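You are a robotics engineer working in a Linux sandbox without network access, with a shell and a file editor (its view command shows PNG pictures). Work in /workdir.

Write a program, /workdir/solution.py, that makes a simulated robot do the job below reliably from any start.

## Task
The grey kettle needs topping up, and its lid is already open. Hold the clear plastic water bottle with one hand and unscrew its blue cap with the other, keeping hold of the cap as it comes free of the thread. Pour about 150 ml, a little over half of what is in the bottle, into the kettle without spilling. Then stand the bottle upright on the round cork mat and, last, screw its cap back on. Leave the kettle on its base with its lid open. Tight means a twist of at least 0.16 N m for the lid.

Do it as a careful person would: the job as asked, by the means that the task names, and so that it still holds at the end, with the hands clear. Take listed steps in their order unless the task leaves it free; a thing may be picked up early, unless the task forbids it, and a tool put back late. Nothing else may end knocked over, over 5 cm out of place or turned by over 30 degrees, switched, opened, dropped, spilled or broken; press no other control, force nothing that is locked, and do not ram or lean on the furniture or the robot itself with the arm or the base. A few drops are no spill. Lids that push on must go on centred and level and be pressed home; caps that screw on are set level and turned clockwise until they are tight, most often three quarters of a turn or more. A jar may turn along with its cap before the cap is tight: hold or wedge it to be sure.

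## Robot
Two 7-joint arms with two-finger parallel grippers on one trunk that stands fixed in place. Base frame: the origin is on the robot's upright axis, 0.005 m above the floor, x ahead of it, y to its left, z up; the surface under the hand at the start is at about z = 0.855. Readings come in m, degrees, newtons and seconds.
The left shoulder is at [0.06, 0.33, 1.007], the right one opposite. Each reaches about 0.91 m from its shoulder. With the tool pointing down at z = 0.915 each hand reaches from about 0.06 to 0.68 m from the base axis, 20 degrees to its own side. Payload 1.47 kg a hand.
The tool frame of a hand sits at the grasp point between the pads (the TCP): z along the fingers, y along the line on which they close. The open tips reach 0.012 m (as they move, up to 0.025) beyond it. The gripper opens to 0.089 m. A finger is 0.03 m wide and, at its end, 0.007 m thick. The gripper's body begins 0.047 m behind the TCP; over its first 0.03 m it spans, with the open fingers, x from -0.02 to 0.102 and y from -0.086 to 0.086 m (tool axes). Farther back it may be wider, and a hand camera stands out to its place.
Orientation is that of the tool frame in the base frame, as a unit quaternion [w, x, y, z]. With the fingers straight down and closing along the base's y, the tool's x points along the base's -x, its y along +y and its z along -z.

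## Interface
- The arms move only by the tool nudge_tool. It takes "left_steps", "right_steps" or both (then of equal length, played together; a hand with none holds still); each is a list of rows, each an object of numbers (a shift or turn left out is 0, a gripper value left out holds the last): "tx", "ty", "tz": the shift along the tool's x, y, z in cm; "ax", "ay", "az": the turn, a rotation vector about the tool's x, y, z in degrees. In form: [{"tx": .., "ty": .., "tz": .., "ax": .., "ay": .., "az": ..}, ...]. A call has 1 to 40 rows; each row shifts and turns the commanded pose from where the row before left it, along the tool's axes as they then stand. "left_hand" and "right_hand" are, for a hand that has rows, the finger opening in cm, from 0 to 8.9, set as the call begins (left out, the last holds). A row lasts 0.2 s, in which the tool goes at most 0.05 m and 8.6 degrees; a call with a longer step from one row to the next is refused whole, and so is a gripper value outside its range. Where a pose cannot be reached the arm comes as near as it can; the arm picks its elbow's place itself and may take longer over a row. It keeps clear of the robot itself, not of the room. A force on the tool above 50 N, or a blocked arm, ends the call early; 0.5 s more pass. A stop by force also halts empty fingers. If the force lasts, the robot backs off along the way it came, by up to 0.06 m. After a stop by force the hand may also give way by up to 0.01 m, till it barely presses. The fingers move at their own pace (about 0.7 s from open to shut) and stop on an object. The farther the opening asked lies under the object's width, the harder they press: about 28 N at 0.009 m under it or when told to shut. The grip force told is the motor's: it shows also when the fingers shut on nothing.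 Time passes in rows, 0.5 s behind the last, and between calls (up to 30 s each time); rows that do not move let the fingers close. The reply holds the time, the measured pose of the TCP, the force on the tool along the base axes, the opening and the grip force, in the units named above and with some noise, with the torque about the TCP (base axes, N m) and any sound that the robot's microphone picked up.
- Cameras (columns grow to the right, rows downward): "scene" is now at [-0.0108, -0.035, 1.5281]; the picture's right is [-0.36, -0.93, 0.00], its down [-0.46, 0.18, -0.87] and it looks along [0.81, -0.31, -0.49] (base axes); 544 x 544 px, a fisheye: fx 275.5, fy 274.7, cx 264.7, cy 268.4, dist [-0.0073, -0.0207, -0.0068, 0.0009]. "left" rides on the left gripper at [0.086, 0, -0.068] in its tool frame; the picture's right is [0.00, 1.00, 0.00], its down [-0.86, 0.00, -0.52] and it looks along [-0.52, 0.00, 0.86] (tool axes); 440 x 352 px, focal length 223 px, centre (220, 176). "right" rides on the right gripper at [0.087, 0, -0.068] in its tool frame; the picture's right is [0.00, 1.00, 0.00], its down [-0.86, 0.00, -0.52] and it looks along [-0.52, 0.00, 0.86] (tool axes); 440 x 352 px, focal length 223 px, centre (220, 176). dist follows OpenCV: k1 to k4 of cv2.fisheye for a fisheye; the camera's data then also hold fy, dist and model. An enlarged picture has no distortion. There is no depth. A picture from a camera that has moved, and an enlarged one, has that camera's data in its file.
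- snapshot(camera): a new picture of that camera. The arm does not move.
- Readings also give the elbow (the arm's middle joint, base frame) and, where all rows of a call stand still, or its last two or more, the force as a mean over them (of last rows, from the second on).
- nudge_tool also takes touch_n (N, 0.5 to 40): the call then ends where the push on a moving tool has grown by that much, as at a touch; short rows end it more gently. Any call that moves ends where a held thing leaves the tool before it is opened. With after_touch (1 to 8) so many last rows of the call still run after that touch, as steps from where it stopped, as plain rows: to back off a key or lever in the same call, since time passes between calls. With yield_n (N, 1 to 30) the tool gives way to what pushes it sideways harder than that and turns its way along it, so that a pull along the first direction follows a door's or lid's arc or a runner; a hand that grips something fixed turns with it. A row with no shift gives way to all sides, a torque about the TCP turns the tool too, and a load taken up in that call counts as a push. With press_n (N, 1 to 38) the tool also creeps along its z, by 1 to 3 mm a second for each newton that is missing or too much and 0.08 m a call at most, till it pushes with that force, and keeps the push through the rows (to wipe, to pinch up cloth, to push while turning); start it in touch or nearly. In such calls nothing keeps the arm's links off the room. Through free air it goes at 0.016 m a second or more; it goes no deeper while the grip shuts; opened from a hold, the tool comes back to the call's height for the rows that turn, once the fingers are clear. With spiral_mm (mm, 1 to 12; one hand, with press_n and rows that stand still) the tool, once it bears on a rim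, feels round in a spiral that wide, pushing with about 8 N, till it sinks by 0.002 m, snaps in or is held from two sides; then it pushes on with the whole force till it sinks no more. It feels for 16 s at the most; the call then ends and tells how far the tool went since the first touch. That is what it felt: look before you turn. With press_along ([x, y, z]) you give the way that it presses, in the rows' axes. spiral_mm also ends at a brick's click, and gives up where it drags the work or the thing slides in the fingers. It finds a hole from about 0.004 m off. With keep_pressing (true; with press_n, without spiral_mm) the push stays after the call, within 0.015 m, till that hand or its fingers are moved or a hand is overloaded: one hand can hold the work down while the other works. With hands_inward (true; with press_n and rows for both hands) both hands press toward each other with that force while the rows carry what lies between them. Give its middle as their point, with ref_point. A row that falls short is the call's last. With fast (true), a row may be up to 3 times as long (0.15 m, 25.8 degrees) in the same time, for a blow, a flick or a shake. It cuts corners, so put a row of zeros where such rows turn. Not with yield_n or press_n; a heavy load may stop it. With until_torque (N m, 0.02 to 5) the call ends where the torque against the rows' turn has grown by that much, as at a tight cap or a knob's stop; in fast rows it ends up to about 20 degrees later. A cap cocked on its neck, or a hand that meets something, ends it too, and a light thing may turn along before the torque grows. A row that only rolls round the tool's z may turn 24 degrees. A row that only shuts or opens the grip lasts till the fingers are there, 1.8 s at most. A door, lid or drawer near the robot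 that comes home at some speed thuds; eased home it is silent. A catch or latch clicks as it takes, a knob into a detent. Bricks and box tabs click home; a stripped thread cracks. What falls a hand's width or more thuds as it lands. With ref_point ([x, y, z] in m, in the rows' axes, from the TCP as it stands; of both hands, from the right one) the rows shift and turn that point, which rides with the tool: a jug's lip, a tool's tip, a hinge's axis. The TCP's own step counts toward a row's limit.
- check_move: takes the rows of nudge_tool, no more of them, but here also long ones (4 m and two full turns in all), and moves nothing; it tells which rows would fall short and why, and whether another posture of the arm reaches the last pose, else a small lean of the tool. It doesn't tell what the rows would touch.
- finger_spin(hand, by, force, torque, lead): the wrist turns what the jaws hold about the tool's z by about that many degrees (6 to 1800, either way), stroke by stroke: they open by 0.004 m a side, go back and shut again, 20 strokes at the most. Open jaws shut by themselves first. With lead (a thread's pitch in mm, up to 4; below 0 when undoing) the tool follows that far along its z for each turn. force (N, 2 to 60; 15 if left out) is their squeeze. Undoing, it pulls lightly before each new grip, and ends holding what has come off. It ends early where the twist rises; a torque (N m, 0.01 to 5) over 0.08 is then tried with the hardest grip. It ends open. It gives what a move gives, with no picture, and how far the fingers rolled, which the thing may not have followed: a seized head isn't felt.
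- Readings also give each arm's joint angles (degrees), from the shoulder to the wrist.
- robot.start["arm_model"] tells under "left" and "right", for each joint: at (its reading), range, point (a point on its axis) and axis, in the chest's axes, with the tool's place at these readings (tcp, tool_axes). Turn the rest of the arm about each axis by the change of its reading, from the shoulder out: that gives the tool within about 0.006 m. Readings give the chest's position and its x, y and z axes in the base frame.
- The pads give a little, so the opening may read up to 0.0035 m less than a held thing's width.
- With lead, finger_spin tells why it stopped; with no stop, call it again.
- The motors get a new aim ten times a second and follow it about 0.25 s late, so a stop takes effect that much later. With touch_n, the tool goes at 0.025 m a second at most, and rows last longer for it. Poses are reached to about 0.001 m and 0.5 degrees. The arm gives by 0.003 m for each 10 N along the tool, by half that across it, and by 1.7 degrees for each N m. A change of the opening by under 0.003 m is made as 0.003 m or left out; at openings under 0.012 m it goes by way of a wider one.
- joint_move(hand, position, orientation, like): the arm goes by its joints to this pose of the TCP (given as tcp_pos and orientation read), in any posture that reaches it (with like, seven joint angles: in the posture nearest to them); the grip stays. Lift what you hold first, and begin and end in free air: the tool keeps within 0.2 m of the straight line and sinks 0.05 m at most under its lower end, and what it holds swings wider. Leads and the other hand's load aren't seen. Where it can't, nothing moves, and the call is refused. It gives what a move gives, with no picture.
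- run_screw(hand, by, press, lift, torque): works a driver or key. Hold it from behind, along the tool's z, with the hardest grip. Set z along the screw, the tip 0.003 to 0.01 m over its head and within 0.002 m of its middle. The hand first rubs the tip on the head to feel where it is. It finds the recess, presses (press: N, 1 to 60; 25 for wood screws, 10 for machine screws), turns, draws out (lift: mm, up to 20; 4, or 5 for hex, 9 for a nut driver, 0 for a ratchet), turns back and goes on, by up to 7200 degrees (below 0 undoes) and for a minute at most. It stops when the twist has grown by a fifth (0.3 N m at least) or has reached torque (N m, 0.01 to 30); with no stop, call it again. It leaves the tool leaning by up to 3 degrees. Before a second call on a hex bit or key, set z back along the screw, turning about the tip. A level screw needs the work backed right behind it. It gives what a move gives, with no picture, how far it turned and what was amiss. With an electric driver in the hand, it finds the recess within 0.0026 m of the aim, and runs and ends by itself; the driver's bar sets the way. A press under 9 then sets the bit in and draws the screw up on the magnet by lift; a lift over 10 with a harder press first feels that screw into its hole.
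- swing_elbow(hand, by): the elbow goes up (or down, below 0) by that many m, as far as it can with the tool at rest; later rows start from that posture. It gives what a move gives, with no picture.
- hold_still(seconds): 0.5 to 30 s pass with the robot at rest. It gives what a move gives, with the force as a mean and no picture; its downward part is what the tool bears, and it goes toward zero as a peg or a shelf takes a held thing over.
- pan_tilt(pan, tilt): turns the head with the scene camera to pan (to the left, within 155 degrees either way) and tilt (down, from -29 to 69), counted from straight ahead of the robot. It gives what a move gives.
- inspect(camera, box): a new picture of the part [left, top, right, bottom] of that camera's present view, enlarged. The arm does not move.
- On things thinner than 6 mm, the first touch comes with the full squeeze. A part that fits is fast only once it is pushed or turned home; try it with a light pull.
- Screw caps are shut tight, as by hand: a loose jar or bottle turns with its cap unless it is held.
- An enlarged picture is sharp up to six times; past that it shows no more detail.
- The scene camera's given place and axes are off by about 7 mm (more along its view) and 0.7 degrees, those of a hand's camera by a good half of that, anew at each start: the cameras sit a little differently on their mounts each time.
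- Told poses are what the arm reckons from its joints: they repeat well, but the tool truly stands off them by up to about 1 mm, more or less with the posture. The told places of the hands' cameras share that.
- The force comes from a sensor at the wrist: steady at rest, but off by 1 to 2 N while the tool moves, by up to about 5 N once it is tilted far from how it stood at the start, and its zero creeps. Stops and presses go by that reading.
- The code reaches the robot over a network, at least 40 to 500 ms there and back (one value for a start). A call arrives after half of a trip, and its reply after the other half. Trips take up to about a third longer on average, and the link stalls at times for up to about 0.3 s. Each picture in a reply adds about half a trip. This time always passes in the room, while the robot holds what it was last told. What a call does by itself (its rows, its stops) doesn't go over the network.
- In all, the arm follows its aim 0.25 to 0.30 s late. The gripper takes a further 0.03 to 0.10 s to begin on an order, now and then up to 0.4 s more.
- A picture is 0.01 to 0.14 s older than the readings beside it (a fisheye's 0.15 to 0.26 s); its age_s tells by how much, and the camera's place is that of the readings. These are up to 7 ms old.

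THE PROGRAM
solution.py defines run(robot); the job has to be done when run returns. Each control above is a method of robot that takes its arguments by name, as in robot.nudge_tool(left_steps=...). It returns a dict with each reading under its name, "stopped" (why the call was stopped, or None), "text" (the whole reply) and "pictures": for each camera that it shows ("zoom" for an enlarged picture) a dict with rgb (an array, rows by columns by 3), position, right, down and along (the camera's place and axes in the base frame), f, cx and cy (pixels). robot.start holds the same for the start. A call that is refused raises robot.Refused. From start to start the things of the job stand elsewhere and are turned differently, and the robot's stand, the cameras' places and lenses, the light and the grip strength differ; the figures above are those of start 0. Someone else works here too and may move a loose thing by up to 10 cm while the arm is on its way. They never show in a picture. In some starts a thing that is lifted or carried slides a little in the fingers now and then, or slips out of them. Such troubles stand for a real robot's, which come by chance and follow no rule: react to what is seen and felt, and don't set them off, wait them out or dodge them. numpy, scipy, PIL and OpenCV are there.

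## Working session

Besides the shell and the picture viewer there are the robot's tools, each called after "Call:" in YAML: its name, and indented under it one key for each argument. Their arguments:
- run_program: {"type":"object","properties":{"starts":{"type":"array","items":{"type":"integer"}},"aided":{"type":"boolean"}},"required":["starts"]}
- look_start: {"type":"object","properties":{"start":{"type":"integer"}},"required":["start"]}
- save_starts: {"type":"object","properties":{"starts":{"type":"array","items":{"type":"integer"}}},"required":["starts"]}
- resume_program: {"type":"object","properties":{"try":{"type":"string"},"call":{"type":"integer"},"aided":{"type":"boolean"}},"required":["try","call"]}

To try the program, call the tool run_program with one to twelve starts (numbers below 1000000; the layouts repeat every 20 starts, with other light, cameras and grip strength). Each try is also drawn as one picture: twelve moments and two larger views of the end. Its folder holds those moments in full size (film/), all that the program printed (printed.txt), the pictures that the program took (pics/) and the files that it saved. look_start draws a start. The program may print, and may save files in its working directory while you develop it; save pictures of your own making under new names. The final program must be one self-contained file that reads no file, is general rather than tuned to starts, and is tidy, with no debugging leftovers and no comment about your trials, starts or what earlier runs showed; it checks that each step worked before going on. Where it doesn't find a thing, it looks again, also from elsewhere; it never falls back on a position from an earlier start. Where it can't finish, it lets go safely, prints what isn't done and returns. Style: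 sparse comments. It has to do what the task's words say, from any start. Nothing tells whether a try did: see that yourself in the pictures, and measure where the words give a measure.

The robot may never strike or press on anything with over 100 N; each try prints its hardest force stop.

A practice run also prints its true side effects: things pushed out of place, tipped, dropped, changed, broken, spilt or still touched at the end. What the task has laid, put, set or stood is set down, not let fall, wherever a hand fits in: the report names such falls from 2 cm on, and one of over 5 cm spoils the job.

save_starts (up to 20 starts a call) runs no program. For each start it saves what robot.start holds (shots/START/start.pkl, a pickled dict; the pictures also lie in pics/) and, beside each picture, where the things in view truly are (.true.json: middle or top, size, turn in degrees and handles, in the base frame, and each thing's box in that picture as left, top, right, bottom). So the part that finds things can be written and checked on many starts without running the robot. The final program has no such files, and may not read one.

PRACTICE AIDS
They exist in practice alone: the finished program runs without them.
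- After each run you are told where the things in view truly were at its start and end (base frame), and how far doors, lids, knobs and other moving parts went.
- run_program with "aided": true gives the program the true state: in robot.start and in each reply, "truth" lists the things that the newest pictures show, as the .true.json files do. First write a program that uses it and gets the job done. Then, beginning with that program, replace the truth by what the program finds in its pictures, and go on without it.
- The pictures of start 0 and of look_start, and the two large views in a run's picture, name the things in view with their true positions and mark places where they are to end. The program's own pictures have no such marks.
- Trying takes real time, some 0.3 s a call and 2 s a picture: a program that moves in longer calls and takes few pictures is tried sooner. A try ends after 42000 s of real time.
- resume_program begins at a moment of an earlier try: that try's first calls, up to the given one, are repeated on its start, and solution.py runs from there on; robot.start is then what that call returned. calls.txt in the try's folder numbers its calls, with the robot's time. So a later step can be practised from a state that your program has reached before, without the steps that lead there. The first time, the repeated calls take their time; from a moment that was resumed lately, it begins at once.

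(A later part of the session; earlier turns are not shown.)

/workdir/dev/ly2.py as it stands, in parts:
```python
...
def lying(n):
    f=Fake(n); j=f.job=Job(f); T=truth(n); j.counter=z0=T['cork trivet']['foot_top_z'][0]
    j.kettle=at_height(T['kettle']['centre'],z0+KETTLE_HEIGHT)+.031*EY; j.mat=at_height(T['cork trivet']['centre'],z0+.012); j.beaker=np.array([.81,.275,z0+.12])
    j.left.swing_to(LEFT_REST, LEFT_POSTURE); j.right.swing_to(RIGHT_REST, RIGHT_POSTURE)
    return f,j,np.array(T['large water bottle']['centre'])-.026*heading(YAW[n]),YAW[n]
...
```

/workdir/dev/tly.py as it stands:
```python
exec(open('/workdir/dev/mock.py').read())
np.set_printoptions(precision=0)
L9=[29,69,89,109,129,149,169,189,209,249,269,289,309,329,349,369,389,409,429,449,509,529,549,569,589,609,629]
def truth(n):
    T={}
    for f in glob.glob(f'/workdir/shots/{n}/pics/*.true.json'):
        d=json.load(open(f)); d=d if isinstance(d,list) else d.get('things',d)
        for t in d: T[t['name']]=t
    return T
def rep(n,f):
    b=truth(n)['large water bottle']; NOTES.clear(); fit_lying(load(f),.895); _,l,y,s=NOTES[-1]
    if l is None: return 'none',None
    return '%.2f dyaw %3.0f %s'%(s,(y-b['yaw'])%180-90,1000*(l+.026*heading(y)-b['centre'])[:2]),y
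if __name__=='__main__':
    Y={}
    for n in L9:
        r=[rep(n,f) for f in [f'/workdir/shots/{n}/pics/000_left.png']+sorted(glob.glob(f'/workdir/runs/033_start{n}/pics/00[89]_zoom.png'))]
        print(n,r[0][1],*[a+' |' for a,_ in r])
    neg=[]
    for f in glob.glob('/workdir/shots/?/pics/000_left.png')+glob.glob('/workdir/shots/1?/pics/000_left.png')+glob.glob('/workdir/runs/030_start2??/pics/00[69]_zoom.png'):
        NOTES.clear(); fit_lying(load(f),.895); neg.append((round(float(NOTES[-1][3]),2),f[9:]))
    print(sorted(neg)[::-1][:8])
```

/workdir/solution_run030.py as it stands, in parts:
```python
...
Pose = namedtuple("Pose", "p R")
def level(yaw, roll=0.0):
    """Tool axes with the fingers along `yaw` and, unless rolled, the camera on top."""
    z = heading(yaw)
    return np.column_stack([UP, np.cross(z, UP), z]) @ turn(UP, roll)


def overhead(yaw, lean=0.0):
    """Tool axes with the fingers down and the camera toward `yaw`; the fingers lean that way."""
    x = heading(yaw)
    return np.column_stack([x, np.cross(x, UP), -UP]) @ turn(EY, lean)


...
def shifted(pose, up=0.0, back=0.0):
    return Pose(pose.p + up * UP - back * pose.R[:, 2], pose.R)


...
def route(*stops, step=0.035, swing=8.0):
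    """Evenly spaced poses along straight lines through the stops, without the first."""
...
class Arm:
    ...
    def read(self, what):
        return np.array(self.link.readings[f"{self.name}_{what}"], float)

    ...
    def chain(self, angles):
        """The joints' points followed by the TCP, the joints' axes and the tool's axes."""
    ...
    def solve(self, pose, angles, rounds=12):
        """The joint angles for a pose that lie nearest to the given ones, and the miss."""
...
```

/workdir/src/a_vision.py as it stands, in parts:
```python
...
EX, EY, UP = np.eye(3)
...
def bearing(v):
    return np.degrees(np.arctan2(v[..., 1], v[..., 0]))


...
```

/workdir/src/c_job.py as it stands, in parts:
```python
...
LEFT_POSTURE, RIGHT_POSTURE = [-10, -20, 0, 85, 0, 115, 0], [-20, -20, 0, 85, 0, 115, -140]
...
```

View /workdir/runs/035_start269/film.png

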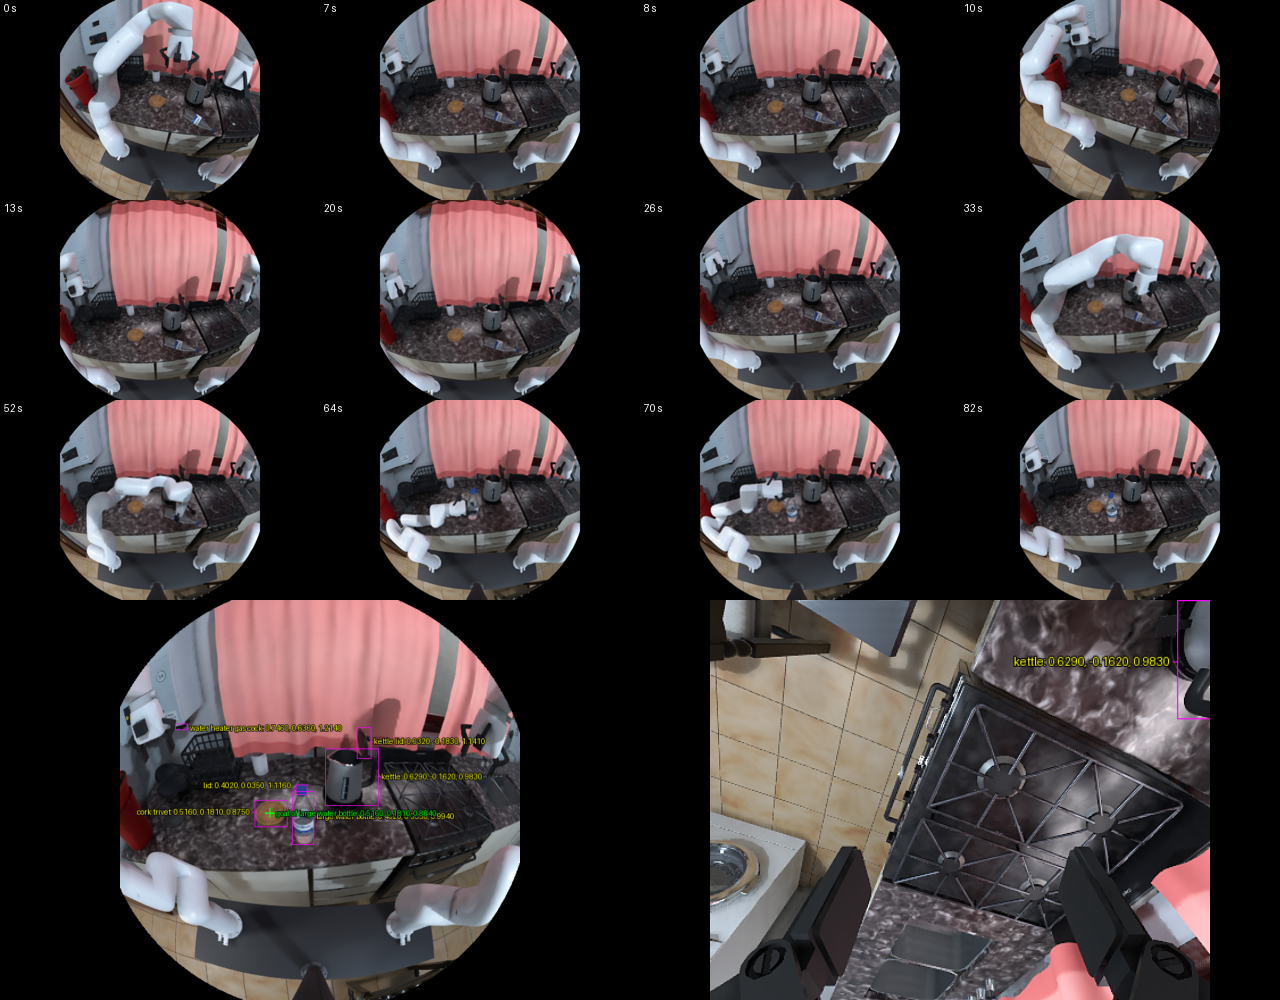

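```bash
cd /workdir && for s in 89 109 169 189 289 309 369 609 629; do echo $s $(grep -B4 "\* upright" runs/035_start$s/log.txt | grep "nudge_ left=" | tail -1 | sed 's/.*\(\[0\.[^]]*\]\) F.* q/\1 q/' | cut -c1-150) $(grep -c leant runs/035_start$s/log.txt); done
cat > dev/ly6.py <<'E'
exec(open('/workdir/dev/ly2.py').read().split("if __name__=='__main__':\n  for")[0])
f,j,label,yaw=lying(269); left=j.left
for q in ([-73,89,81,157,-46,-3,-53],[9,1,3,153,109,80,-155],[-1,5,48,149,-145,69,161]): print(left.chain(np.array(q,float))[0][3:].ravel())
for spot in ([.4,.03],[.4,-.07],[.4,.13],[.5,.03],[.5,.33],[.4,.33]):
  spot=np.array([*spot,.86])
  for a in (-70,-55,-40,-25,20):
    goal=Pose(spot+.1*UP,level(bearing(spot-left.shoulder)+a)); st=Pose(goal.p+.045*UP,overhead(bearing(goal.R[:,2])))
    out=[]
    for q0 in (LEFT_POSTURE,[9,30,55,110,-30,70,-35]):
        q=left.solve(st,np.array(q0,float),80)[0]; Q=[]
        for p in route(st,shifted(goal,.045),goal,swing=6): q=left.solve(p,q)[0]; Q.append(q)
        Q=np.array(Q); out.append('%s j6min %.0f lim %.0f'%(Q[-1].round().astype(int),Q[:,5].min(),np.minimum(Q-left.limits[0],left.limits[1]-Q).min()))
    print(spot[:2],a,*out,sep=' | ')
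E
python3 dev/ly6.py
```

```text
89 [0.4007, 0.0303, 1.0048] q [29, 2, -20, 142, 92, 89, -144] 0
109 [0.3998, 0.0297, 1.0053] q [25, -9, -11, 153, 108, 76, -148] 0
169 [0.3991, 0.0289, 1.0048] q [43, 2, -34, 142, 93, 89, -144] 0
189 [0.4002, 0.0299, 1.0053] q [20, 2, -11, 142, 92, 89, -144] 0
289 [0.4002, 0.0298, 1.0047] q [-33, 3, 42, 142, 92, 87, -144] 0
309 [0.4005, 0.0306, 1.0044] q [38, 3, -30, 142, 93, 90, -144] 0
369 [0.4007, 0.0303, 1.0037] q [-42, 3, 52, 142, 91, 86, -144] 0
609 [0.399, 0.0311, 1.0041] q [28, -9, -15, 154, 108, 76, -148] 0
629 [0.4003, 0.0303, 1.0045] q [12, 2, -3, 142, 92, 89, -144] 0
[0.2  0.6  1.   0.31 0.26 0.97 0.31 0.26 0.97 0.38 0.17 1.01 0.4  0.03 1.  ]
[0.12 0.32 1.3  0.33 0.27 1.03 0.33 0.27 1.03 0.38 0.18 0.95 0.4  0.03 0.95]
[0.12 0.29 1.3  0.26 0.11 1.03 0.26 0.11 1.03 0.35 0.07 0.96 0.5  0.03 0.96]
[0.4  0.03] | -70 | [  12   19   -5  128   79   99 -148] j6min 64 lim 27 | [ -25   22   35  129   72   87 -145] j6min 68 lim 30
[0.4  0.03] | -55 | [  19   10  -11  141   93   91 -151] j6min 56 lim 24 | [ -15   10   25  141   90   85 -151] j6min 63 lim 24
[0.4  0.03] | -40 | [  29    0  -17  153  109   81 -155] j6min 42 lim 20 | [  -4    0   17  153  109   81 -155] j6min 53 lim 20
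[0.4  0.03] | -25 | [  38   -8  -17  161  131   70 -162] j6min 23 lim 13 | [   5   -8   16  162  132   73 -159] j6min 36 lim 16
[0.4  0.03] | 20 | [-47 -67 114 164  38 -58  55] j6min -58 lim 13 | [-57 -54 122 162  43 -67  41] j6min -67 lim 15
[ 0.4  -0.07] | -70 | [   0   29   24  115   76   86 -141] j6min 64 lim 34 | [ -41   72   79  120   28   47 -115] j6min 47 lim 46
[ 0.4  -0.07] | -55 | [   4   19   20  129   93   80 -148] j6min 54 lim 27 | [ -34   35   63  129   81   59 -147] j6min 54 lim 28
[ 0.4  -0.07] | -40 | [  11   10   16  140  113   74 -154] j6min 42 lim 21 | [ -15   14   43  139  110   69 -156] j6min 47 lim 19
[ 0.4  -0.07] | -25 | [  19    4   15  148  135   68 -161] j6min 26 lim 14 | [   0    4   34  148  135   67 -162] j6min 31 lim 13
[ 0.4  -0.07] | 20 | [-44 -83 106 153  23 -48  71] j6min -48 lim 26 | [-45 -80 107 153  25 -49  68] j6min -49 lim 26
[0.4  0.13] | -70 | [  20   14  -30  137   77  105 -152] j6min 65 lim 23 | [ -20   12   12  138   73   97 -150] j6min 71 lim 25
[0.4  0.13] | -55 | [  33    3  -42  151   87   94 -153] j6min 55 lim 22 | [ -12    2    3  151   86   92 -153] j6min 66 lim 22
[0.4  0.13] | -40 | [  54  -16  -60  162   98   71 -157] j6min 37 lim 18 | [  -2   -8   -3  163  103   84 -155] j6min 56 lim 18
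[0.4  0.13] | -25 | [  57  -31  -56  170  120   54 -171] j6min -2 lim 4 | [   3  -19    1  172  126   74 -158] j6min 39 lim 8
[0.4  0.13] | 20 | [-45 -70 117 175  42 -54  63] j6min -54 lim 2 | [-63 -48 128 171  50 -72  40] j6min -72 lim 7
[0.5  0.03] | -70 | [  -8   29   16  114   79   89 -141] j6min 64 lim 34 | [ -53   64   74  118   39   52 -122] j6min 51 lim 53
[0.5  0.03] | -55 | [  -4   20   13  127   95   82 -147] j6min 53 lim 28 | [ -47   35   61  128   81   59 -146] j6min 52 lim 29
[0.5  0.03] | -40 | [   3   11    9  139  114   75 -153] j6min 40 lim 22 | [ -28   15   42  138  111   68 -156] j6min 44 lim 19
[0.5  0.03] | -25 | [  12    5    7  147  136   68 -161] j6min 24 lim 14 | [ -13    6   32  146  135   66 -162] j6min 29 lim 13
[0.5  0.03] | 20 | [ -56 -102   96  153    2  -44  102] j6min -45 lim 14 | [-58 -91 101 152  15 -45  83] j6min -46 lim 25
[0.5  0.33] | -70 | [  -5   20  -32  130   83  106 -150] j6min 63 lim 25 | [ -47   17   13  131   76   94 -148] j6min 66 lim 27
[0.5  0.33] | -55 | [  10   11  -45  144   94   96 -151] j6min 51 lim 24 | [ -39    8    5  144   91   89 -151] j6min 60 lim 24
[0.5  0.33] | -40 | [  43   -5  -73  155  106   77 -156] j6min 32 lim 19 | [ -29   -2   -2  155  108   81 -155] j6min 48 lim 20
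[0.5  0.33] | -25 | [  67 -107  -96  169   16  -34 -120] j6min -37 lim 9 | [ -20  -10   -2  164  130   72 -160] j6min 30 lim 15
[0.5  0.33] | 20 | [-76 -90 106 170  19 -47  86] j6min -47 lim 9 | [-92 -59 119 165  42 -63  47] j6min -63 lim 12
[0.4  0.33] | -70 | [  55  -34  -98  148   52   75 -141] j6min 63 lim 32 | [ -25    7  -20  145   69  103 -154] j6min 71 lim 21
[0.4  0.33] | -55 | [  38  -60  -87  163   44   45 -131] j6min 45 lim 18 | [ -15   -5  -32  158   78   93 -154] j6min 65 lim 21
[0.4  0.33] | -40 | [  28  -81  -90  177   32   17 -122] j6min 17 lim 3 | [  -3  -23  -43  171   89   74 -154] j6min 51 lim 9
[0.4  0.33] | -25 | [  27  -94 -102  188   16  -12 -117] j6min -13 lim -8 | [   1  -41  -41  181  108   53 -161] j6min 25 lim -0
[0.4  0.33] | 20 | [-35 -92 116 190  11 -25 105] j6min -28 lim -11 | [-59 -69 129 184  59 -45  63] j6min -45 lim -7
```

```bash
cd /workdir && wc -l src/*.py && cat src/c_job.py
```

```text
  376 src/a_vision.py
  209 src/b_arms.py
  856 src/c_job.py
 1441 total


# ------------------------------------------------------------------- water

class Outflow:
    """What has left the tilted bottle, reckoned for each tilt at which it may have begun to run.

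    That onset depends on the fill; the losses of weight seen at rest tell how likely each one is.
    """

    def __init__(self):
        self.time, self.tilt = 0.0, BRINK_TILT
        self.onsets = np.arange(BRINK_TILT, LAST_TILT, 0.05)
        self.poured = np.zeros_like(self.onsets)
        self.odds = np.ones_like(self.onsets)
        self.judge((self.onsets - LIKELY_ONSET) / 0.55)

    def judge(self, errors):
        self.odds *= (1 + errors ** 2 / 4) ** -2.5
        self.odds /= self.odds.sum()

    def heads(self):
        return ML_PER_DEGREE * (self.tilt - self.onsets) - self.poured

    @property
    def above_lip(self):
        return self.odds @ self.heads()

    @property
    def missing(self):
        return DOSE_ML - self.odds @ self.poured

    def within(self, seconds):
        heads = np.maximum(self.heads(), 0.0)
        return heads - heads / (1 + 0.5 * WEIR * seconds * np.sqrt(heads)) ** 2

    def run_till(self, time, weighed_loss=None):
        losses = self.within(time - self.time)
        if weighed_loss is not None:
            self.judge((losses - weighed_loss) / np.sqrt(3.5 * (time - self.time)))
        self.poured, self.time = self.poured + losses, time


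# --------------------------------------------------------------------- job

LEFT_REST = Pose(np.array([0.36, 0.43, 1.29]), overhead(18))
RIGHT_REST = Pose(np.array([0.33, -0.44, 1.29]), overhead(120))
LEFT_POSTURE, RIGHT_POSTURE = [-10, -20, 0, 85, 0, 115, 0], [-20, -20, 0, 85, 0, 115, -140]
COUNTER_FRONT = np.array([0.37, 0.1, COUNTER_GUESS])
HEAD_VIEWS = [(0, 45), (25, 50), (-25, 50), (0, 30)]
TOP_IN_HAND = (CAP_TOP - GRIP_HEIGHT) * EX
SHUT_FINGERS = lathe([(0.009, -0.03), (0.009, 0.01)])
HELD_CAP = lathe([(0.018, CAP_DEPTH - 0.003), (0.02, CAP_DEPTH + CAP_HEIGHT + 0.003)])
AROUND_HELD_CAP = lathe([(0.028, 0.0), (0.028, 0.035)])
AROUND_BOTTLE = lathe([(0.026, 0.0), (0.045, -0.11), (0.045, -0.19)])
SEATED_RISE = 0.006         # a cap higher than this over its tight seat rests on the lip
TURNING_LEAN = 55.0         # from which the left hand can give a loose cap a quarter turn


class Job:
    def __init__(self, robot):
        self.link = Link(robot)
        self.left, self.right = Arm(self.link, "left"), Arm(self.link, "right")
        self.counter = COUNTER_GUESS
        self.head_view, self.head_camera, self.head_error = None, None, np.zeros(3)
        self.top = self.kettle = self.mat = self.beaker = None
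        self.top_in_hand, self.slid = TOP_IN_HAND, False
        self.capped, self.lean = True, 0.0
        self.cap_mark, self.cap_overhang = None, 0.0

    # Looking

    def look(self, view=HEAD_VIEWS[0]):
        if view != self.head_view:
            self.link.call("pan_tilt", pan=view[0], tilt=view[1])
            self.head_view = view
        self.head_camera = self.link.call("snapshot", camera="scene")["pictures"]["scene"]
        return self.head

    @property
    def head(self):
        """The head's last picture, with its place corrected."""
        return {**self.head_camera, "position": self.head_camera["position"] + self.head_error}

    def close_up(self, point, radius, arm=None):
        """An enlarged picture around a point, from the arm's camera or else from the head."""
        camera = arm.camera() if arm else self.head
        size = np.array(camera["rgb"].shape[1::-1])
        half = np.clip(radius * pixels_per_metre(camera, point) / size[1], 1 / 12, 0.45) * size
        middle = np.clip(project(camera, point), half, size - half)
        box = np.r_[middle - half, middle + half].astype(int).tolist()
        pic = self.link.call("inspect", camera=arm.name if arm else "scene", box=box)["pictures"]["zoom"]
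        return pic if arm else {**pic, "position": pic["position"] + self.head_error}

    def views(self):
        for view in HEAD_VIEWS:
            yield self.look(view), None
        for twist in (140.0, -140.0):
            self.left.travel(self.cap_route(twist=twist, swing=20.0))
            yield self.link.call("snapshot", camera="left")["pictures"]["left"], self.left

    def search(self, name, guesses, confirm=None):
        """Try the guesses of one view after another till a closer look confirms one."""
        for pic, arm in self.views():
            for guess in guesses(pic)[:4]:
                place = confirm(guess, arm) if confirm and guess is not None else guess
                if place is not None:
                    return place
        raise Failed(f"the {name} was not found")

    def glance_at_top(self, guess, arm=None):
        return fit_top(self.close_up(guess, 0.08, arm), guess, self.capped)

    def find_bottle(self):
        last = [] if self.top is None else [self.top]
        z = self.top[2] if last else self.counter + CAP_TOP
        return self.search("bottle", lambda pic: last + find_blue(pic, z, True), self.glance_at_top)

    def glance_at_kettle(self, guess, arm=None):
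        return find_kettle(self.close_up(guess, 0.2, arm), self.counter + KETTLE_HEIGHT, guess)

    def find_kettle(self):
        z = self.counter + KETTLE_HEIGHT
        return self.search("kettle", lambda pic: [find_kettle(pic, z)], self.glance_at_kettle)

    def find_mat(self):
        return self.search("mat", lambda pic: [find_mat(pic, self.counter + MAT_HEIGHT)])

    def survey(self):
        self.left.swing_to(LEFT_REST, LEFT_POSTURE)
        self.right.swing_to(RIGHT_REST, RIGHT_POSTURE)
        self.kettle, self.mat = self.find_kettle(), self.find_mat()
        self.beaker = find_beaker(self.head, self.counter + BEAKER_HEIGHT)

    def sight(self, arm, ways, guess, radius, fit):
        """Locate a thing with the hand turned in several ways, which cancels its camera's offset."""
        places, rows = [], []
        for poses in ways:
            arm.travel(poses)
            place = fit(self.close_up(guess - 0.01 * UP, radius, arm))
            if place is None or (places and np.linalg.norm(place - places[0]) > 0.025):
                return None
            places.append(place)
            rows.append(np.hstack([np.eye(3), arm.pose.R]))
        small_offset = np.hstack([np.zeros((3, 3)), 0.05 * np.eye(3)])
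        found = np.linalg.lstsq(np.vstack([*rows, small_offset]), np.r_[np.ravel(places), 0, 0, 0], rcond=None)[0]
        note("sight", arm.name, found[:3], "bias", found[3:], "res", np.abs(np.vstack(rows) @ found - np.ravel(places)).max())  #DEV
        return found[:3]

    def lookouts(self, place, *twists):
        """Ways for the left hand to look down at a place on the counter, one for each twist."""
        shoulder = self.left.shoulder
        outward = bearing(place - shoulder)
        farthest = 0.44 if outward > 0 else 0.52        # a water heater hangs on the left
        hover = shoulder + np.clip(flat_distance(place, shoulder), 0.3, farthest) * heading(outward)
        return (self.cap_route(at_height(hover, self.top[2] + 0.05), twist) for twist in twists)

    # Keeping clear

    def posts(self):
        """The things in the way as upright cylinders (top, radius); the kettle's spout is on its left."""
        rim = self.kettle
        posts = [(rim, 0.068), (rim - 0.12 * UP, 0.08), (rim + 0.055 * EY, 0.025), (rim - 0.1 * EY, 0.04),
                 (rim - 0.053 * EY + 0.115 * UP, 0.05), (rim + [-0.09, -0.06, -0.15], 0.03)]
        return posts if self.beaker is None else posts + [(self.beaker, BEAKER_RADIUS)]

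    def clearance(self, points):
        return np.minimum(points[:, 2] - self.counter, gap_to(self.posts(), points))

    def room_beside_bottle(self, points):
        bottle = [(self.top, 0.03), (self.top - 0.06 * UP, BOTTLE_RADIUS + 0.012)]
        return np.minimum(LEFT_LIMIT - points[:, 1], gap_to(self.posts() + bottle, points))

    def free_spots(self):
        spots = np.array([[x, y, self.counter] for x in (0.4, 0.5) for y in np.arange(-0.07, 0.44, 0.1)])
        return spots[gap_to(self.posts() + [(self.mat, MAT_RADIUS)], spots) > 0.08]

    def ground(self, place):
        return self.counter + MAT_HEIGHT * (flat_distance(place, self.mat) < MAT_RADIUS)

    def on_mat_edge(self, place, radius):
        return -radius < flat_distance(place, self.mat) - MAT_RADIUS < radius + 0.012

    def park_left(self):
        self.left.rise_to(self.top[2] + 0.05)
        self.left.travel(self.cap_route(LEFT_REST.p, 0.0))

    def withdraw(self, arm):
        arm.grip(WIDE_OPEN)
        rise = max(0.0, self.counter + CAP_TOP + 0.08 - arm.aim.p[2])
        arm.move(shifted(arm.aim, 0.0, 0.02), shifted(arm.aim, rise, 0.05), step=0.025)

    def retire(self, arm):
        rest, posture = (LEFT_REST, LEFT_POSTURE) if arm is self.left else (RIGHT_REST, RIGHT_POSTURE)
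        self.withdraw(arm)
        arm.move(above(arm.aim, rest), rest)
        arm.swing_to(rest, posture)

    # Taking the bottle

    def grip_yaws(self, place):
        """Directions from which the right hand might hold a bottle there, with their costs."""
        outward = bearing(place - self.right.shoulder)
        return [(outward + a, abs(a - 24) / 200) for a in range(0, 73, 6)]

    def take_bottle(self):
        for _ in range(5):
            if self.reach_bottle() and self.grip_bottle():
                return
            self.withdraw(self.right)
        raise Failed("the bottle could not be gripped")

    def grip_bottle(self):
        self.right.grip(2 * BOTTLE_RADIUS - 0.014)
        self.top_in_hand, self.slid = TOP_IN_HAND, False
        return self.right.holds(2 * BOTTLE_RADIUS)

    def reach_bottle(self):
        """Bring the open right hand round the bottle; false if it is not where it was seen."""
        right, seen = self.right, self.find_bottle()

        def approach(top, yaw):
            grip = Pose(top - (CAP_TOP - GRIP_HEIGHT) * UP, level(yaw))
            return [shifted(grip, 0.11, 0.04), shifted(grip, 0.0, 0.02), grip]

        def option(yaw, cost, first, last):
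            views = [Pose(seen + R @ [0.085, 0, -0.05], R)
                     for R in (level(yaw + first), level(yaw + (first + last) / 2, 30), level(yaw + last))]
            ways = [route(right.aim, above(views[0], right.aim), views[0]), route(*views[:2]), route(*views[1:])]
            return sum(ways, []) + route(views[2], *approach(seen, yaw)), cost, (yaw, ways)

        sweeps = [(0.0, 24, -4), (0.0, 12, -16), (0.0, 0, -28), (0.7, -4, 0)]
        yaw, ways = right.best([option(yaw, cost + extra, *sweep) for yaw, cost in self.grip_yaws(seen)
                                for extra, *sweep in sweeps], self.clearance)
        note("plan grip", yaw, right.record)  #DEV
        top = self.sight(right, ways, seen, 0.08 if self.capped else 0.055,
                         lambda pic: fit_top(pic, seen, self.capped, None if self.capped else UP))
        if top is None:
            return False
        top = top if self.capped else at_height(top, self.ground(top) + CAP_TOP)
        beside, low, grip = approach(top, yaw)
        for stops in ([beside], [low, grip]):
            right.move(*stops, step=0.025)
            again = self.glance_at_top(seen)
            if again is None or flat_distance(again, seen) > 0.004:
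                return False
        self.top, self.counter = top, self.counter + top[2] - CAP_TOP - self.ground(top)
        self.head_error += top - on_plane(self.head, project(self.head, seen), top)
        return True

    # Standing it up if it lies on its side

    def get_bottle(self):
        for _ in range(3):
            try:
                return self.take_bottle()
            except Failed:
                print("Looking whether the bottle lies on its side.")
                self.retire(self.right)
                self.stand_up()
        self.take_bottle()

    def stand_up(self):
        for _ in range(5):
            label, yaw = self.search("bottle", lambda pic: find_blue(pic, self.counter + BOTTLE_RADIUS, False),
                                     self.look_over_bottle)
            way = self.plan_descent([(label, yaw, 0)], 0.005)
            if way and self.grip_lying(way):
                return self.turn_upright()
            self.drag_clear(label, yaw)
        raise Failed("the lying bottle could not be gripped")

    def look_over_bottle(self, guess, arm):
        label, yaw = fit_lying(self.close_up(guess, 0.25, arm), guess[2])
        if label is None:
            return None
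        self.top, middle = at_height(label, self.counter + CAP_TOP), label + 0.5 * LABEL_TO_CAP * heading(yaw)
        label = self.sight(self.left, self.lookouts(middle, 90.0, -90.0), middle, 0.16,
                           lambda pic: fit_lying(pic, guess[2])[0])
        return self.park_left() if label is None else (label, yaw)

    def plan_descent(self, grips, gap):
        """The left hand's safest way to just over one of some (place, yaw, lean) grips, if there is any."""
        def option(place, yaw, lean):
            grip = Pose(place, overhead(yaw, lean))
            way = self.cap_route(twist=wrapped(yaw - bearing(place - self.left.shoulder)), swing=16.0)
            way += route(way[-1], shifted(grip, 0.1, 0.06), shifted(grip, 0.05), shifted(grip, 0.02))
            return way + [grip], 0.25, way

        try:
            return self.left.best([option(*grip) for grip in grips], lambda p: gap_to(self.posts(), p) - gap)
        except Failed:
            return None

    def grip_lying(self, way):
        """Go down till the palm feels the bottle and grip it, or else come back up."""
        left = self.left
        note("grip lying", way[-1].p, way[-1].R[:, 2], left.record)  #DEV
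        if not left.follow(way, WIDE_OPEN, touch_n=5.0) and left.feel(-0.06, 3.0):
            left.move(shifted(left.aim, 0.011))
            left.grip(CAP_PINCH)
            if left.holds(2 * BOTTLE_RADIUS) or left.holds(CAP_WIDTH):
                return True
        self.back_up(way)
        return False

    def back_up(self, way):
        left = self.left
        left.grip(WIDE_OPEN)
        raised = shifted(left.aim, max(0.0, way[-1].p[2] + 0.05 - left.aim.p[2]))
        left.move(raised, *[pose for pose in way[::-1] if pose.p[2] > raised.p[2]])

    def drag_clear(self, label, yaw):
        """Pull the lying bottle by one end toward the front of the counter."""
        left = self.left
        ends = [(label - 0.075 * heading(yaw), yaw), (label + LABEL_TO_CAP * heading(yaw), yaw + 180)]
        way = self.plan_descent([(*end, lean) for end in ends for lean in (-12, 0, 25, 50)], -0.02)
        if not way:
            raise Failed("the bottle lies out of the left hand's reach")
        if self.grip_lying(way):
            left.move(shifted(left.aim, 0.02), step=0.01)
            goal = Pose(left.aim.p + 0.1 * heading(bearing(COUNTER_FRONT - label)), left.aim.R)
< truncated lines 328-550 >
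...ose(p, t) for p, t in zip(np.linspace(here, point, count), np.linspace(now, twist, count))]
        return route(self.left.aim, stops[1]) + route(*stops[1:], swing=max(swing, 8.5))

    def lean_for(self, place):
        """The left hand leans outward where it cannot reach the top straight from above."""
        distance = flat_distance(place, self.left.shoulder)
        return np.interp(distance, [0.61, 0.68], [14.0, 25.0]) if distance > 0.555 else 0.0

    def come_over_top(self, end, holding):
        """Locate the bottle's top from above, near one end (-1 or 1) of the left hand's twist.

        Returns how far it can twist either way.
        """
        left, hover = self.left, self.top + 0.04 * UP
        left.travel(self.cap_route(hover, 0.0, swing=5.0), None if holding else 0.0)
        if holding:
            self.check_cap()
        twists = np.arange(5, 80 if self.lean or holding else 160, 5)
        sweeps = [left.margins([self.cap_pose(hover, way * t) for t in twists], self.clearance) for way in (-1, 1)]
        span = 5.0 * min(len(list(takewhile(lambda m: m > 0.25, sweep))) for sweep in sweeps)
        note("span", span, self.lean)  #DEV
        if span < 25:
            raise Failed("the left hand cannot reach the bottle's top")
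        in_front = HELD_CAP + self.cap_overhang * UP if holding else SHUT_FINGERS
        for short_of_end in np.array([(60, 0), (100, 30), (140, 70)]):
            views = (self.cap_route(self.top - 0.04 * self.cap_pose(self.top, t).R[:, 2], t, swing=20.0)
                     for t in end * np.maximum(span - short_of_end, -span))
            top = self.sight(left, views, self.top, 0.045,
                             lambda pic: fit_top(pic, self.top, not holding, hidden=left.placed(in_front)))
            if top is not None:
                self.top = at_height(top, self.top[2])
                return span
        raise Failed("the bottle's top was not seen from above")

    def feel_top(self):
        left = self.left
        left.travel(self.cap_route(self.top + 0.03 * UP))
        if not left.feel(-0.03, 3.0, step=0.0015):
            raise Failed("the cap was not felt")
        tip = left.placed(FINGER_REACH * UP)
        height = tip[2] - 0.5 * CAP_WIDTH * np.tan(np.radians(self.lean))
        self.top, self.counter = at_height(self.top, height), self.counter + height - self.top[2]
        note("felt", self.top)  #DEV
        left.travel(self.cap_route(self.top + 0.025 * UP))

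    def grip_cap(self, rise, twist):
        """Take a fresh grip on the cap, which sits `rise` above its tight seat."""
        left = self.left
        left.grip(CAP_FREE)
        left.travel(self.cap_route(self.top + rise * UP, twist, step=0.008, swing=20.0))
        left.trim()
        left.grip(CAP_PINCH)
        self.cap_overhang = 0.0
        if not left.holds(CAP_WIDTH):
            raise Slipped("the cap could not be gripped")

    def unscrew(self, span):
        left = self.left
        stroke = THREAD_PITCH * span / 180
        for rise in np.arange(0.0, 3 * THREAD_PITCH, stroke):
            self.grip_cap(min(rise, THREAD_PITCH), -span)
            end = self.cap_place(left.aim)[0] + stroke * UP
            left.travel(self.cap_route(twist=8 - span, swing=3.0))
            left.travel(self.cap_route(end, span, swing=12.0))
            self.cap_mark = self.cap_edge()
            if not left.feel(0.012, 5.0) or not left.holds(CAP_WIDTH):
                self.capped = False
                return
            left.travel(self.cap_route(end))
        raise Failed("the cap does not come off")

    def step_aside(self):
        """Hold the cap left of where the bottle will pass, low and well over the counter."""
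        self.left.travel(self.cap_route(self.top + 0.04 * UP, step=0.015) if self.at_bottle() else [self.left.aim])
        y = max(self.top[1], self.mat[1], 0.24) + 0.06
        self.left.travel(self.cap_route(np.array([0.46, y, self.counter + CAP_TOP + 0.075]), 0.0))
        self.check_cap()

    def at_bottle(self):
        return np.linalg.norm(self.cap_place(self.left.aim)[0] - self.top) < 0.03

    def uncap(self):
        self.lean = max(self.lean_for(self.top), self.lean_for(self.mat))
        span = self.come_over_top(-1, holding=False)
        self.feel_top()
        self.unscrew(span)
        self.with_cap(self.step_aside)

    def cap_rise(self):
        return self.cap_place(self.left.pose)[0][2] - self.cap_overhang - self.top[2]

    def press_cap(self, poses, **options):
        """Follow the poses while pushing the cap down; it must end round the neck, not on its lip."""
        left = self.left
        stopped = left.follow(poses, press_n=6.0, press_along=(-UP @ left.aim.R).tolist(), **options)
        left.aim = Pose(left.pose.p - 0.002 * UP, left.aim.R)
        note("pressed", self.cap_place(left.pose)[0] - self.top)  #DEV
        if self.cap_rise() > SEATED_RISE:
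            raise Slipped("the cap does not sit on the neck")
        return stopped

    def seat_cap(self, twist):
        left = self.left
        left.travel(self.cap_route(self.top + 0.02 * UP, twist, step=0.015))
        left.trim()
        self.check_cap()
        left.feel(self.cap_overhang - 0.018, 6.0)
        note("seated", self.cap_place(left.pose)[0] - self.top, self.cap_rise())  #DEV
        if self.cap_rise() > SEATED_RISE:
            self.press_cap([left.aim], spiral_mm=6.0)
            self.top = at_height(self.cap_place(left.pose)[0], self.top[2])

    def screw_on(self):
        left = self.left
        if flat_distance(self.top, self.mat) > MAT_RADIUS:
            self.stand_on_mat()
        if self.lean_for(self.top) > self.lean + 5:
            self.lean = self.lean_for(self.top)
            raise Slipped("the cap needs another grip to reach the bottle")
        span = self.come_over_top(1, holding=True)
        self.seat_cap(span)
        for stroke in range(int(450 / span)):
            if stroke or not left.holds(CAP_WIDTH):
                self.grip_cap(min(self.cap_rise(), THREAD_PITCH), span)
            stopped = self.press_cap(self.cap_route(twist=-span), until_torque=0.25)
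            if stopped:
                break
        turned = (2 * stroke + 1) * span - self.cap_place(left.pose)[1]
        note("tight", self.cap_place(left.pose)[0] - self.top, turned, left.read("moment"))  #DEV
        self.capped = True
        if not stopped or "torque" not in stopped or turned < 170:
            self.unscrew(span)
            raise Slipped("the cap did not run down its thread")
        left.grip(CAP_FREE)

    def recap(self):
        self.with_cap(self.screw_on)
        self.park_left()
        self.withdraw(self.right)
        if not wears_cap(self.close_up(self.top, 0.05, self.right), self.top):
            raise Failed("the capped bottle is not seen on the mat")

    # Getting a slipped cap back

    def cap_edge(self):
        """How deep the held cap reaches into the fingers, up to a constant."""
        middle = self.left.placed(CAP_DEPTH * UP)
        pic = self.close_up(middle, 0.04, self.left)
        patches = blobs(blue_mask(pic), 1000, 5)
        if not patches:
            raise Slipped("the cap is not between the fingers")
        note("cap edge", 1.2 * (np.percentile(patches[0][:, 1], 99.5) - pic["cy"]) / pixels_per_metre(pic, middle))  #DEV
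        return 1.2 * (np.percentile(patches[0][:, 1], 99.5) - pic["cy"]) / pixels_per_metre(pic, middle)

    def check_cap(self):
        """Allow for a cap that has slid a little deeper into the fingers; any other slide calls for a new grip."""
        deeper = self.cap_edge() - self.cap_mark
        if not (self.left.holds(CAP_WIDTH) and -0.002 < deeper < self.cap_overhang + 0.007):
            raise Slipped("the cap slid in the fingers")
        if deeper > 0.0015:
            self.cap_mark, self.cap_overhang = self.cap_mark + deeper, self.cap_overhang - deeper
            note("overhang now", self.cap_overhang)  #DEV

    def with_cap(self, action):
        """Do something with the cap in the left hand, and get it back whenever it slips."""
        for attempt in range(8):
            try:
                if attempt:
                    self.fetch_cap()
                return action()
            except Slipped as reason:
                print(f"Taking the cap again: {reason}.")
        raise Failed("the cap keeps slipping")

    def fetch_cap(self):
        left = self.left
        self.park_left()
        if not left.holds(CAP_WIDTH) and wears_cap(self.close_up(self.top, 0.05), self.top):
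            return self.unscrew(self.come_over_top(-1, holding=False))
        if self.right.holds(2 * BOTTLE_RADIUS):
            self.retire(self.right)
        yaw, lean = None, self.lean
        for attempt in range(9):
            if left.holds(CAP_WIDTH):
                yaw = self.lay_cap(lean - 90.0 if lean == TURNING_LEAN else lean)
            place, axis = self.find_cap()
            if attempt == 0 and flat_distance(place, self.top) < 0.16:
                self.make_room(place)
                continue
            ready = axis[2] > 0 and not self.on_mat_edge(place, 0.02)
            lean = self.pick_cap(place, axis, yaw, self.lean if axis[2] > 0 else TURNING_LEAN)
            if ready and lean == self.lean and left.holds(CAP_WIDTH):
                self.park_left()
                return self.take_bottle()
        raise Failed("the cap could not be picked up")

    def find_cap(self):
        """Where the loose cap lies, and its axis."""
        self.left.grip(CAP_FREE)
        self.park_left()
        self.left.swing_to(self.left.aim, LEFT_POSTURE)
        return self.search("cap", lambda pic: find_blue(pic, self.counter, False, self.top + AROUND_BOTTLE),
                           self.look_over_cap)

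    def look_over_cap(self, guess, arm):
        left, rough = self.left, fit_cap(self.close_up(guess, 0.05, arm), guess)[0]
        if rough is None:
            return None
        rough = at_height(rough, self.ground(rough))
        place = self.sight(left, self.lookouts(rough, 70.0, -70.0, 0.0), rough + 0.02 * UP, 0.06,
                           lambda pic: fit_cap(pic, rough)[0])
        axis = None if place is None else fit_cap(self.close_up(place, 0.045, left), rough)[1]
        if axis is None:
            self.park_left()
            return None
        return at_height(place, rough[2]), axis

    def way_down(self, place, twist):
        """Poses that take the left hand across to a place on the counter and down to just over it."""
        here, now = self.cap_place(self.left.aim)
        low = at_height(place, self.counter + 0.07)
        across = np.linspace(here, at_height(place, (here[2] + low[2]) / 2), 4)
        stops = [self.cap_pose(p, t) for p, t in zip(across, np.linspace(now, twist, 4))]
        return route(self.left.aim, *stops[1:], self.cap_pose(low, twist), step=0.03)

    def pick_cap(self, place, axis, last_yaw, wanted_lean):
        """Pinch the cap across its width and lift it, leaning as wanted if there is room; returns the lean."""
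        left, outward = self.left, bearing(place - self.left.shoulder)
        twists = range(-105, 106, 30) if axis[2] else wrapped(bearing(axis) - outward + np.array([0, 180]))

        def option(twist, lean):
            way, low = self.way_down(place, twist), shifted(pinching(place, outward + twist, lean), 0.02)
            undoing = not axis[2] and last_yaw is not None and abs(wrapped(outward + twist - last_yaw)) > 90
            finger_on_mat = self.on_mat_edge(place, 0.04) * abs(low.R[:, 1] @ heading(bearing(place - self.mat)))
            cost = abs(twist) / 900 + 0.7 * (lean != wanted_lean or undoing) + 0.5 * finger_on_mat
            return way + route(way[-1], low), cost, (way, low, lean)

        way, low, lean = left.best([option(t, lean) for t in twists for lean in (wanted_lean, 0.0, 28.0)],
                                   self.room_beside_bottle)
        note("pick", place, axis, "lean", lean, "twist", self.cap_place(way[-1])[1], left.record)  #DEV
        left.travel(way + route(way[-1], low))
        left.trim()
        left.feel(-0.03, 3.0, step=0.0015)
        left.move(shifted(left.aim, 0.003))
        left.grip(CAP_PINCH)
        self.cap_mark = self.cap_edge()
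        self.cap_overhang = self.cap_place(left.pose)[0][2] - CAP_HEIGHT - place[2]
        note("overhang", self.cap_overhang)  #DEV
        left.move(low, way[-1], step=0.02)
        return lean

    def lay_cap(self, lean):
        """Put the cap down with that lean of the hand, where there is room to turn it; returns the hand's yaw."""
        left = self.left

        def option(spot, twist):
            way, yaw = self.way_down(spot, twist), bearing(spot - left.shoulder) + twist
            leaning = [Pose(way[-1].p, overhead(yaw, angle)) for angle in (lean, TURNING_LEAN)]
            cost = 0.3 * flat_distance(spot, left.aim.p) + 0.4 * (spot is self.mat)
            return way + route(way[-1], *leaning), cost, (way, leaning[0], yaw)

        way, leaning, yaw = left.best([option(spot, twist) for spot in (*self.free_spots(), self.mat)
                                       for twist in (-90, -50, 50, 90)], self.room_beside_bottle)
        note("lay", way[-1].p, "yaw", yaw, "lean", lean, left.record)  #DEV
        left.travel(way + route(way[-1], leaning))
        if not left.feel(-0.07, 2.5, step=0.0015):
            raise Failed("the counter was not felt under the cap")
        left.move(shifted(left.aim, 0.001))
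        left.grip(CAP_WIDTH + 0.002)
        left.grip(CAP_FREE)
        left.move(leaning, way[-1], step=0.02)
        return yaw

    # Giving up

    def free_left(self):
        if self.capped:
            self.left.grip(WIDE_OPEN)
        self.park_left()

    def free_right(self):
        if self.right.holds(2 * BOTTLE_RADIUS):
            self.right.feel(-0.08, 2.5)
        self.retire(self.right)

    def put_cap_away(self):
        if self.left.holds(CAP_WIDTH):
            self.lay_cap(self.lean)

    def let_go(self):
        """Put down what is held and take the hands away."""
        for step in (self.free_left, self.free_right, self.put_cap_away):
            try:
                step()
            except Failed as trouble:
                print(f"While letting go: {trouble}.")


def run(robot):
    job = Job(robot)
    steps = [("find the things", job.survey), ("take hold of the bottle", job.get_bottle),
             ("unscrew the cap", job.uncap), ("pour the water", job.pour),
             ("stand the bottle on the mat", job.stand_on_mat), ("screw the cap back on", job.recap)]
    for index, (name, step) in enumerate(steps):
        note("=====", name)  #DEV
        try:
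            step()
        except Failed as reason:
            print(f"Stopped: {reason}. Not done: {', '.join(name for name, _ in steps[index:])}.")
            if job.top is not None:
                job.let_go()
            return
```

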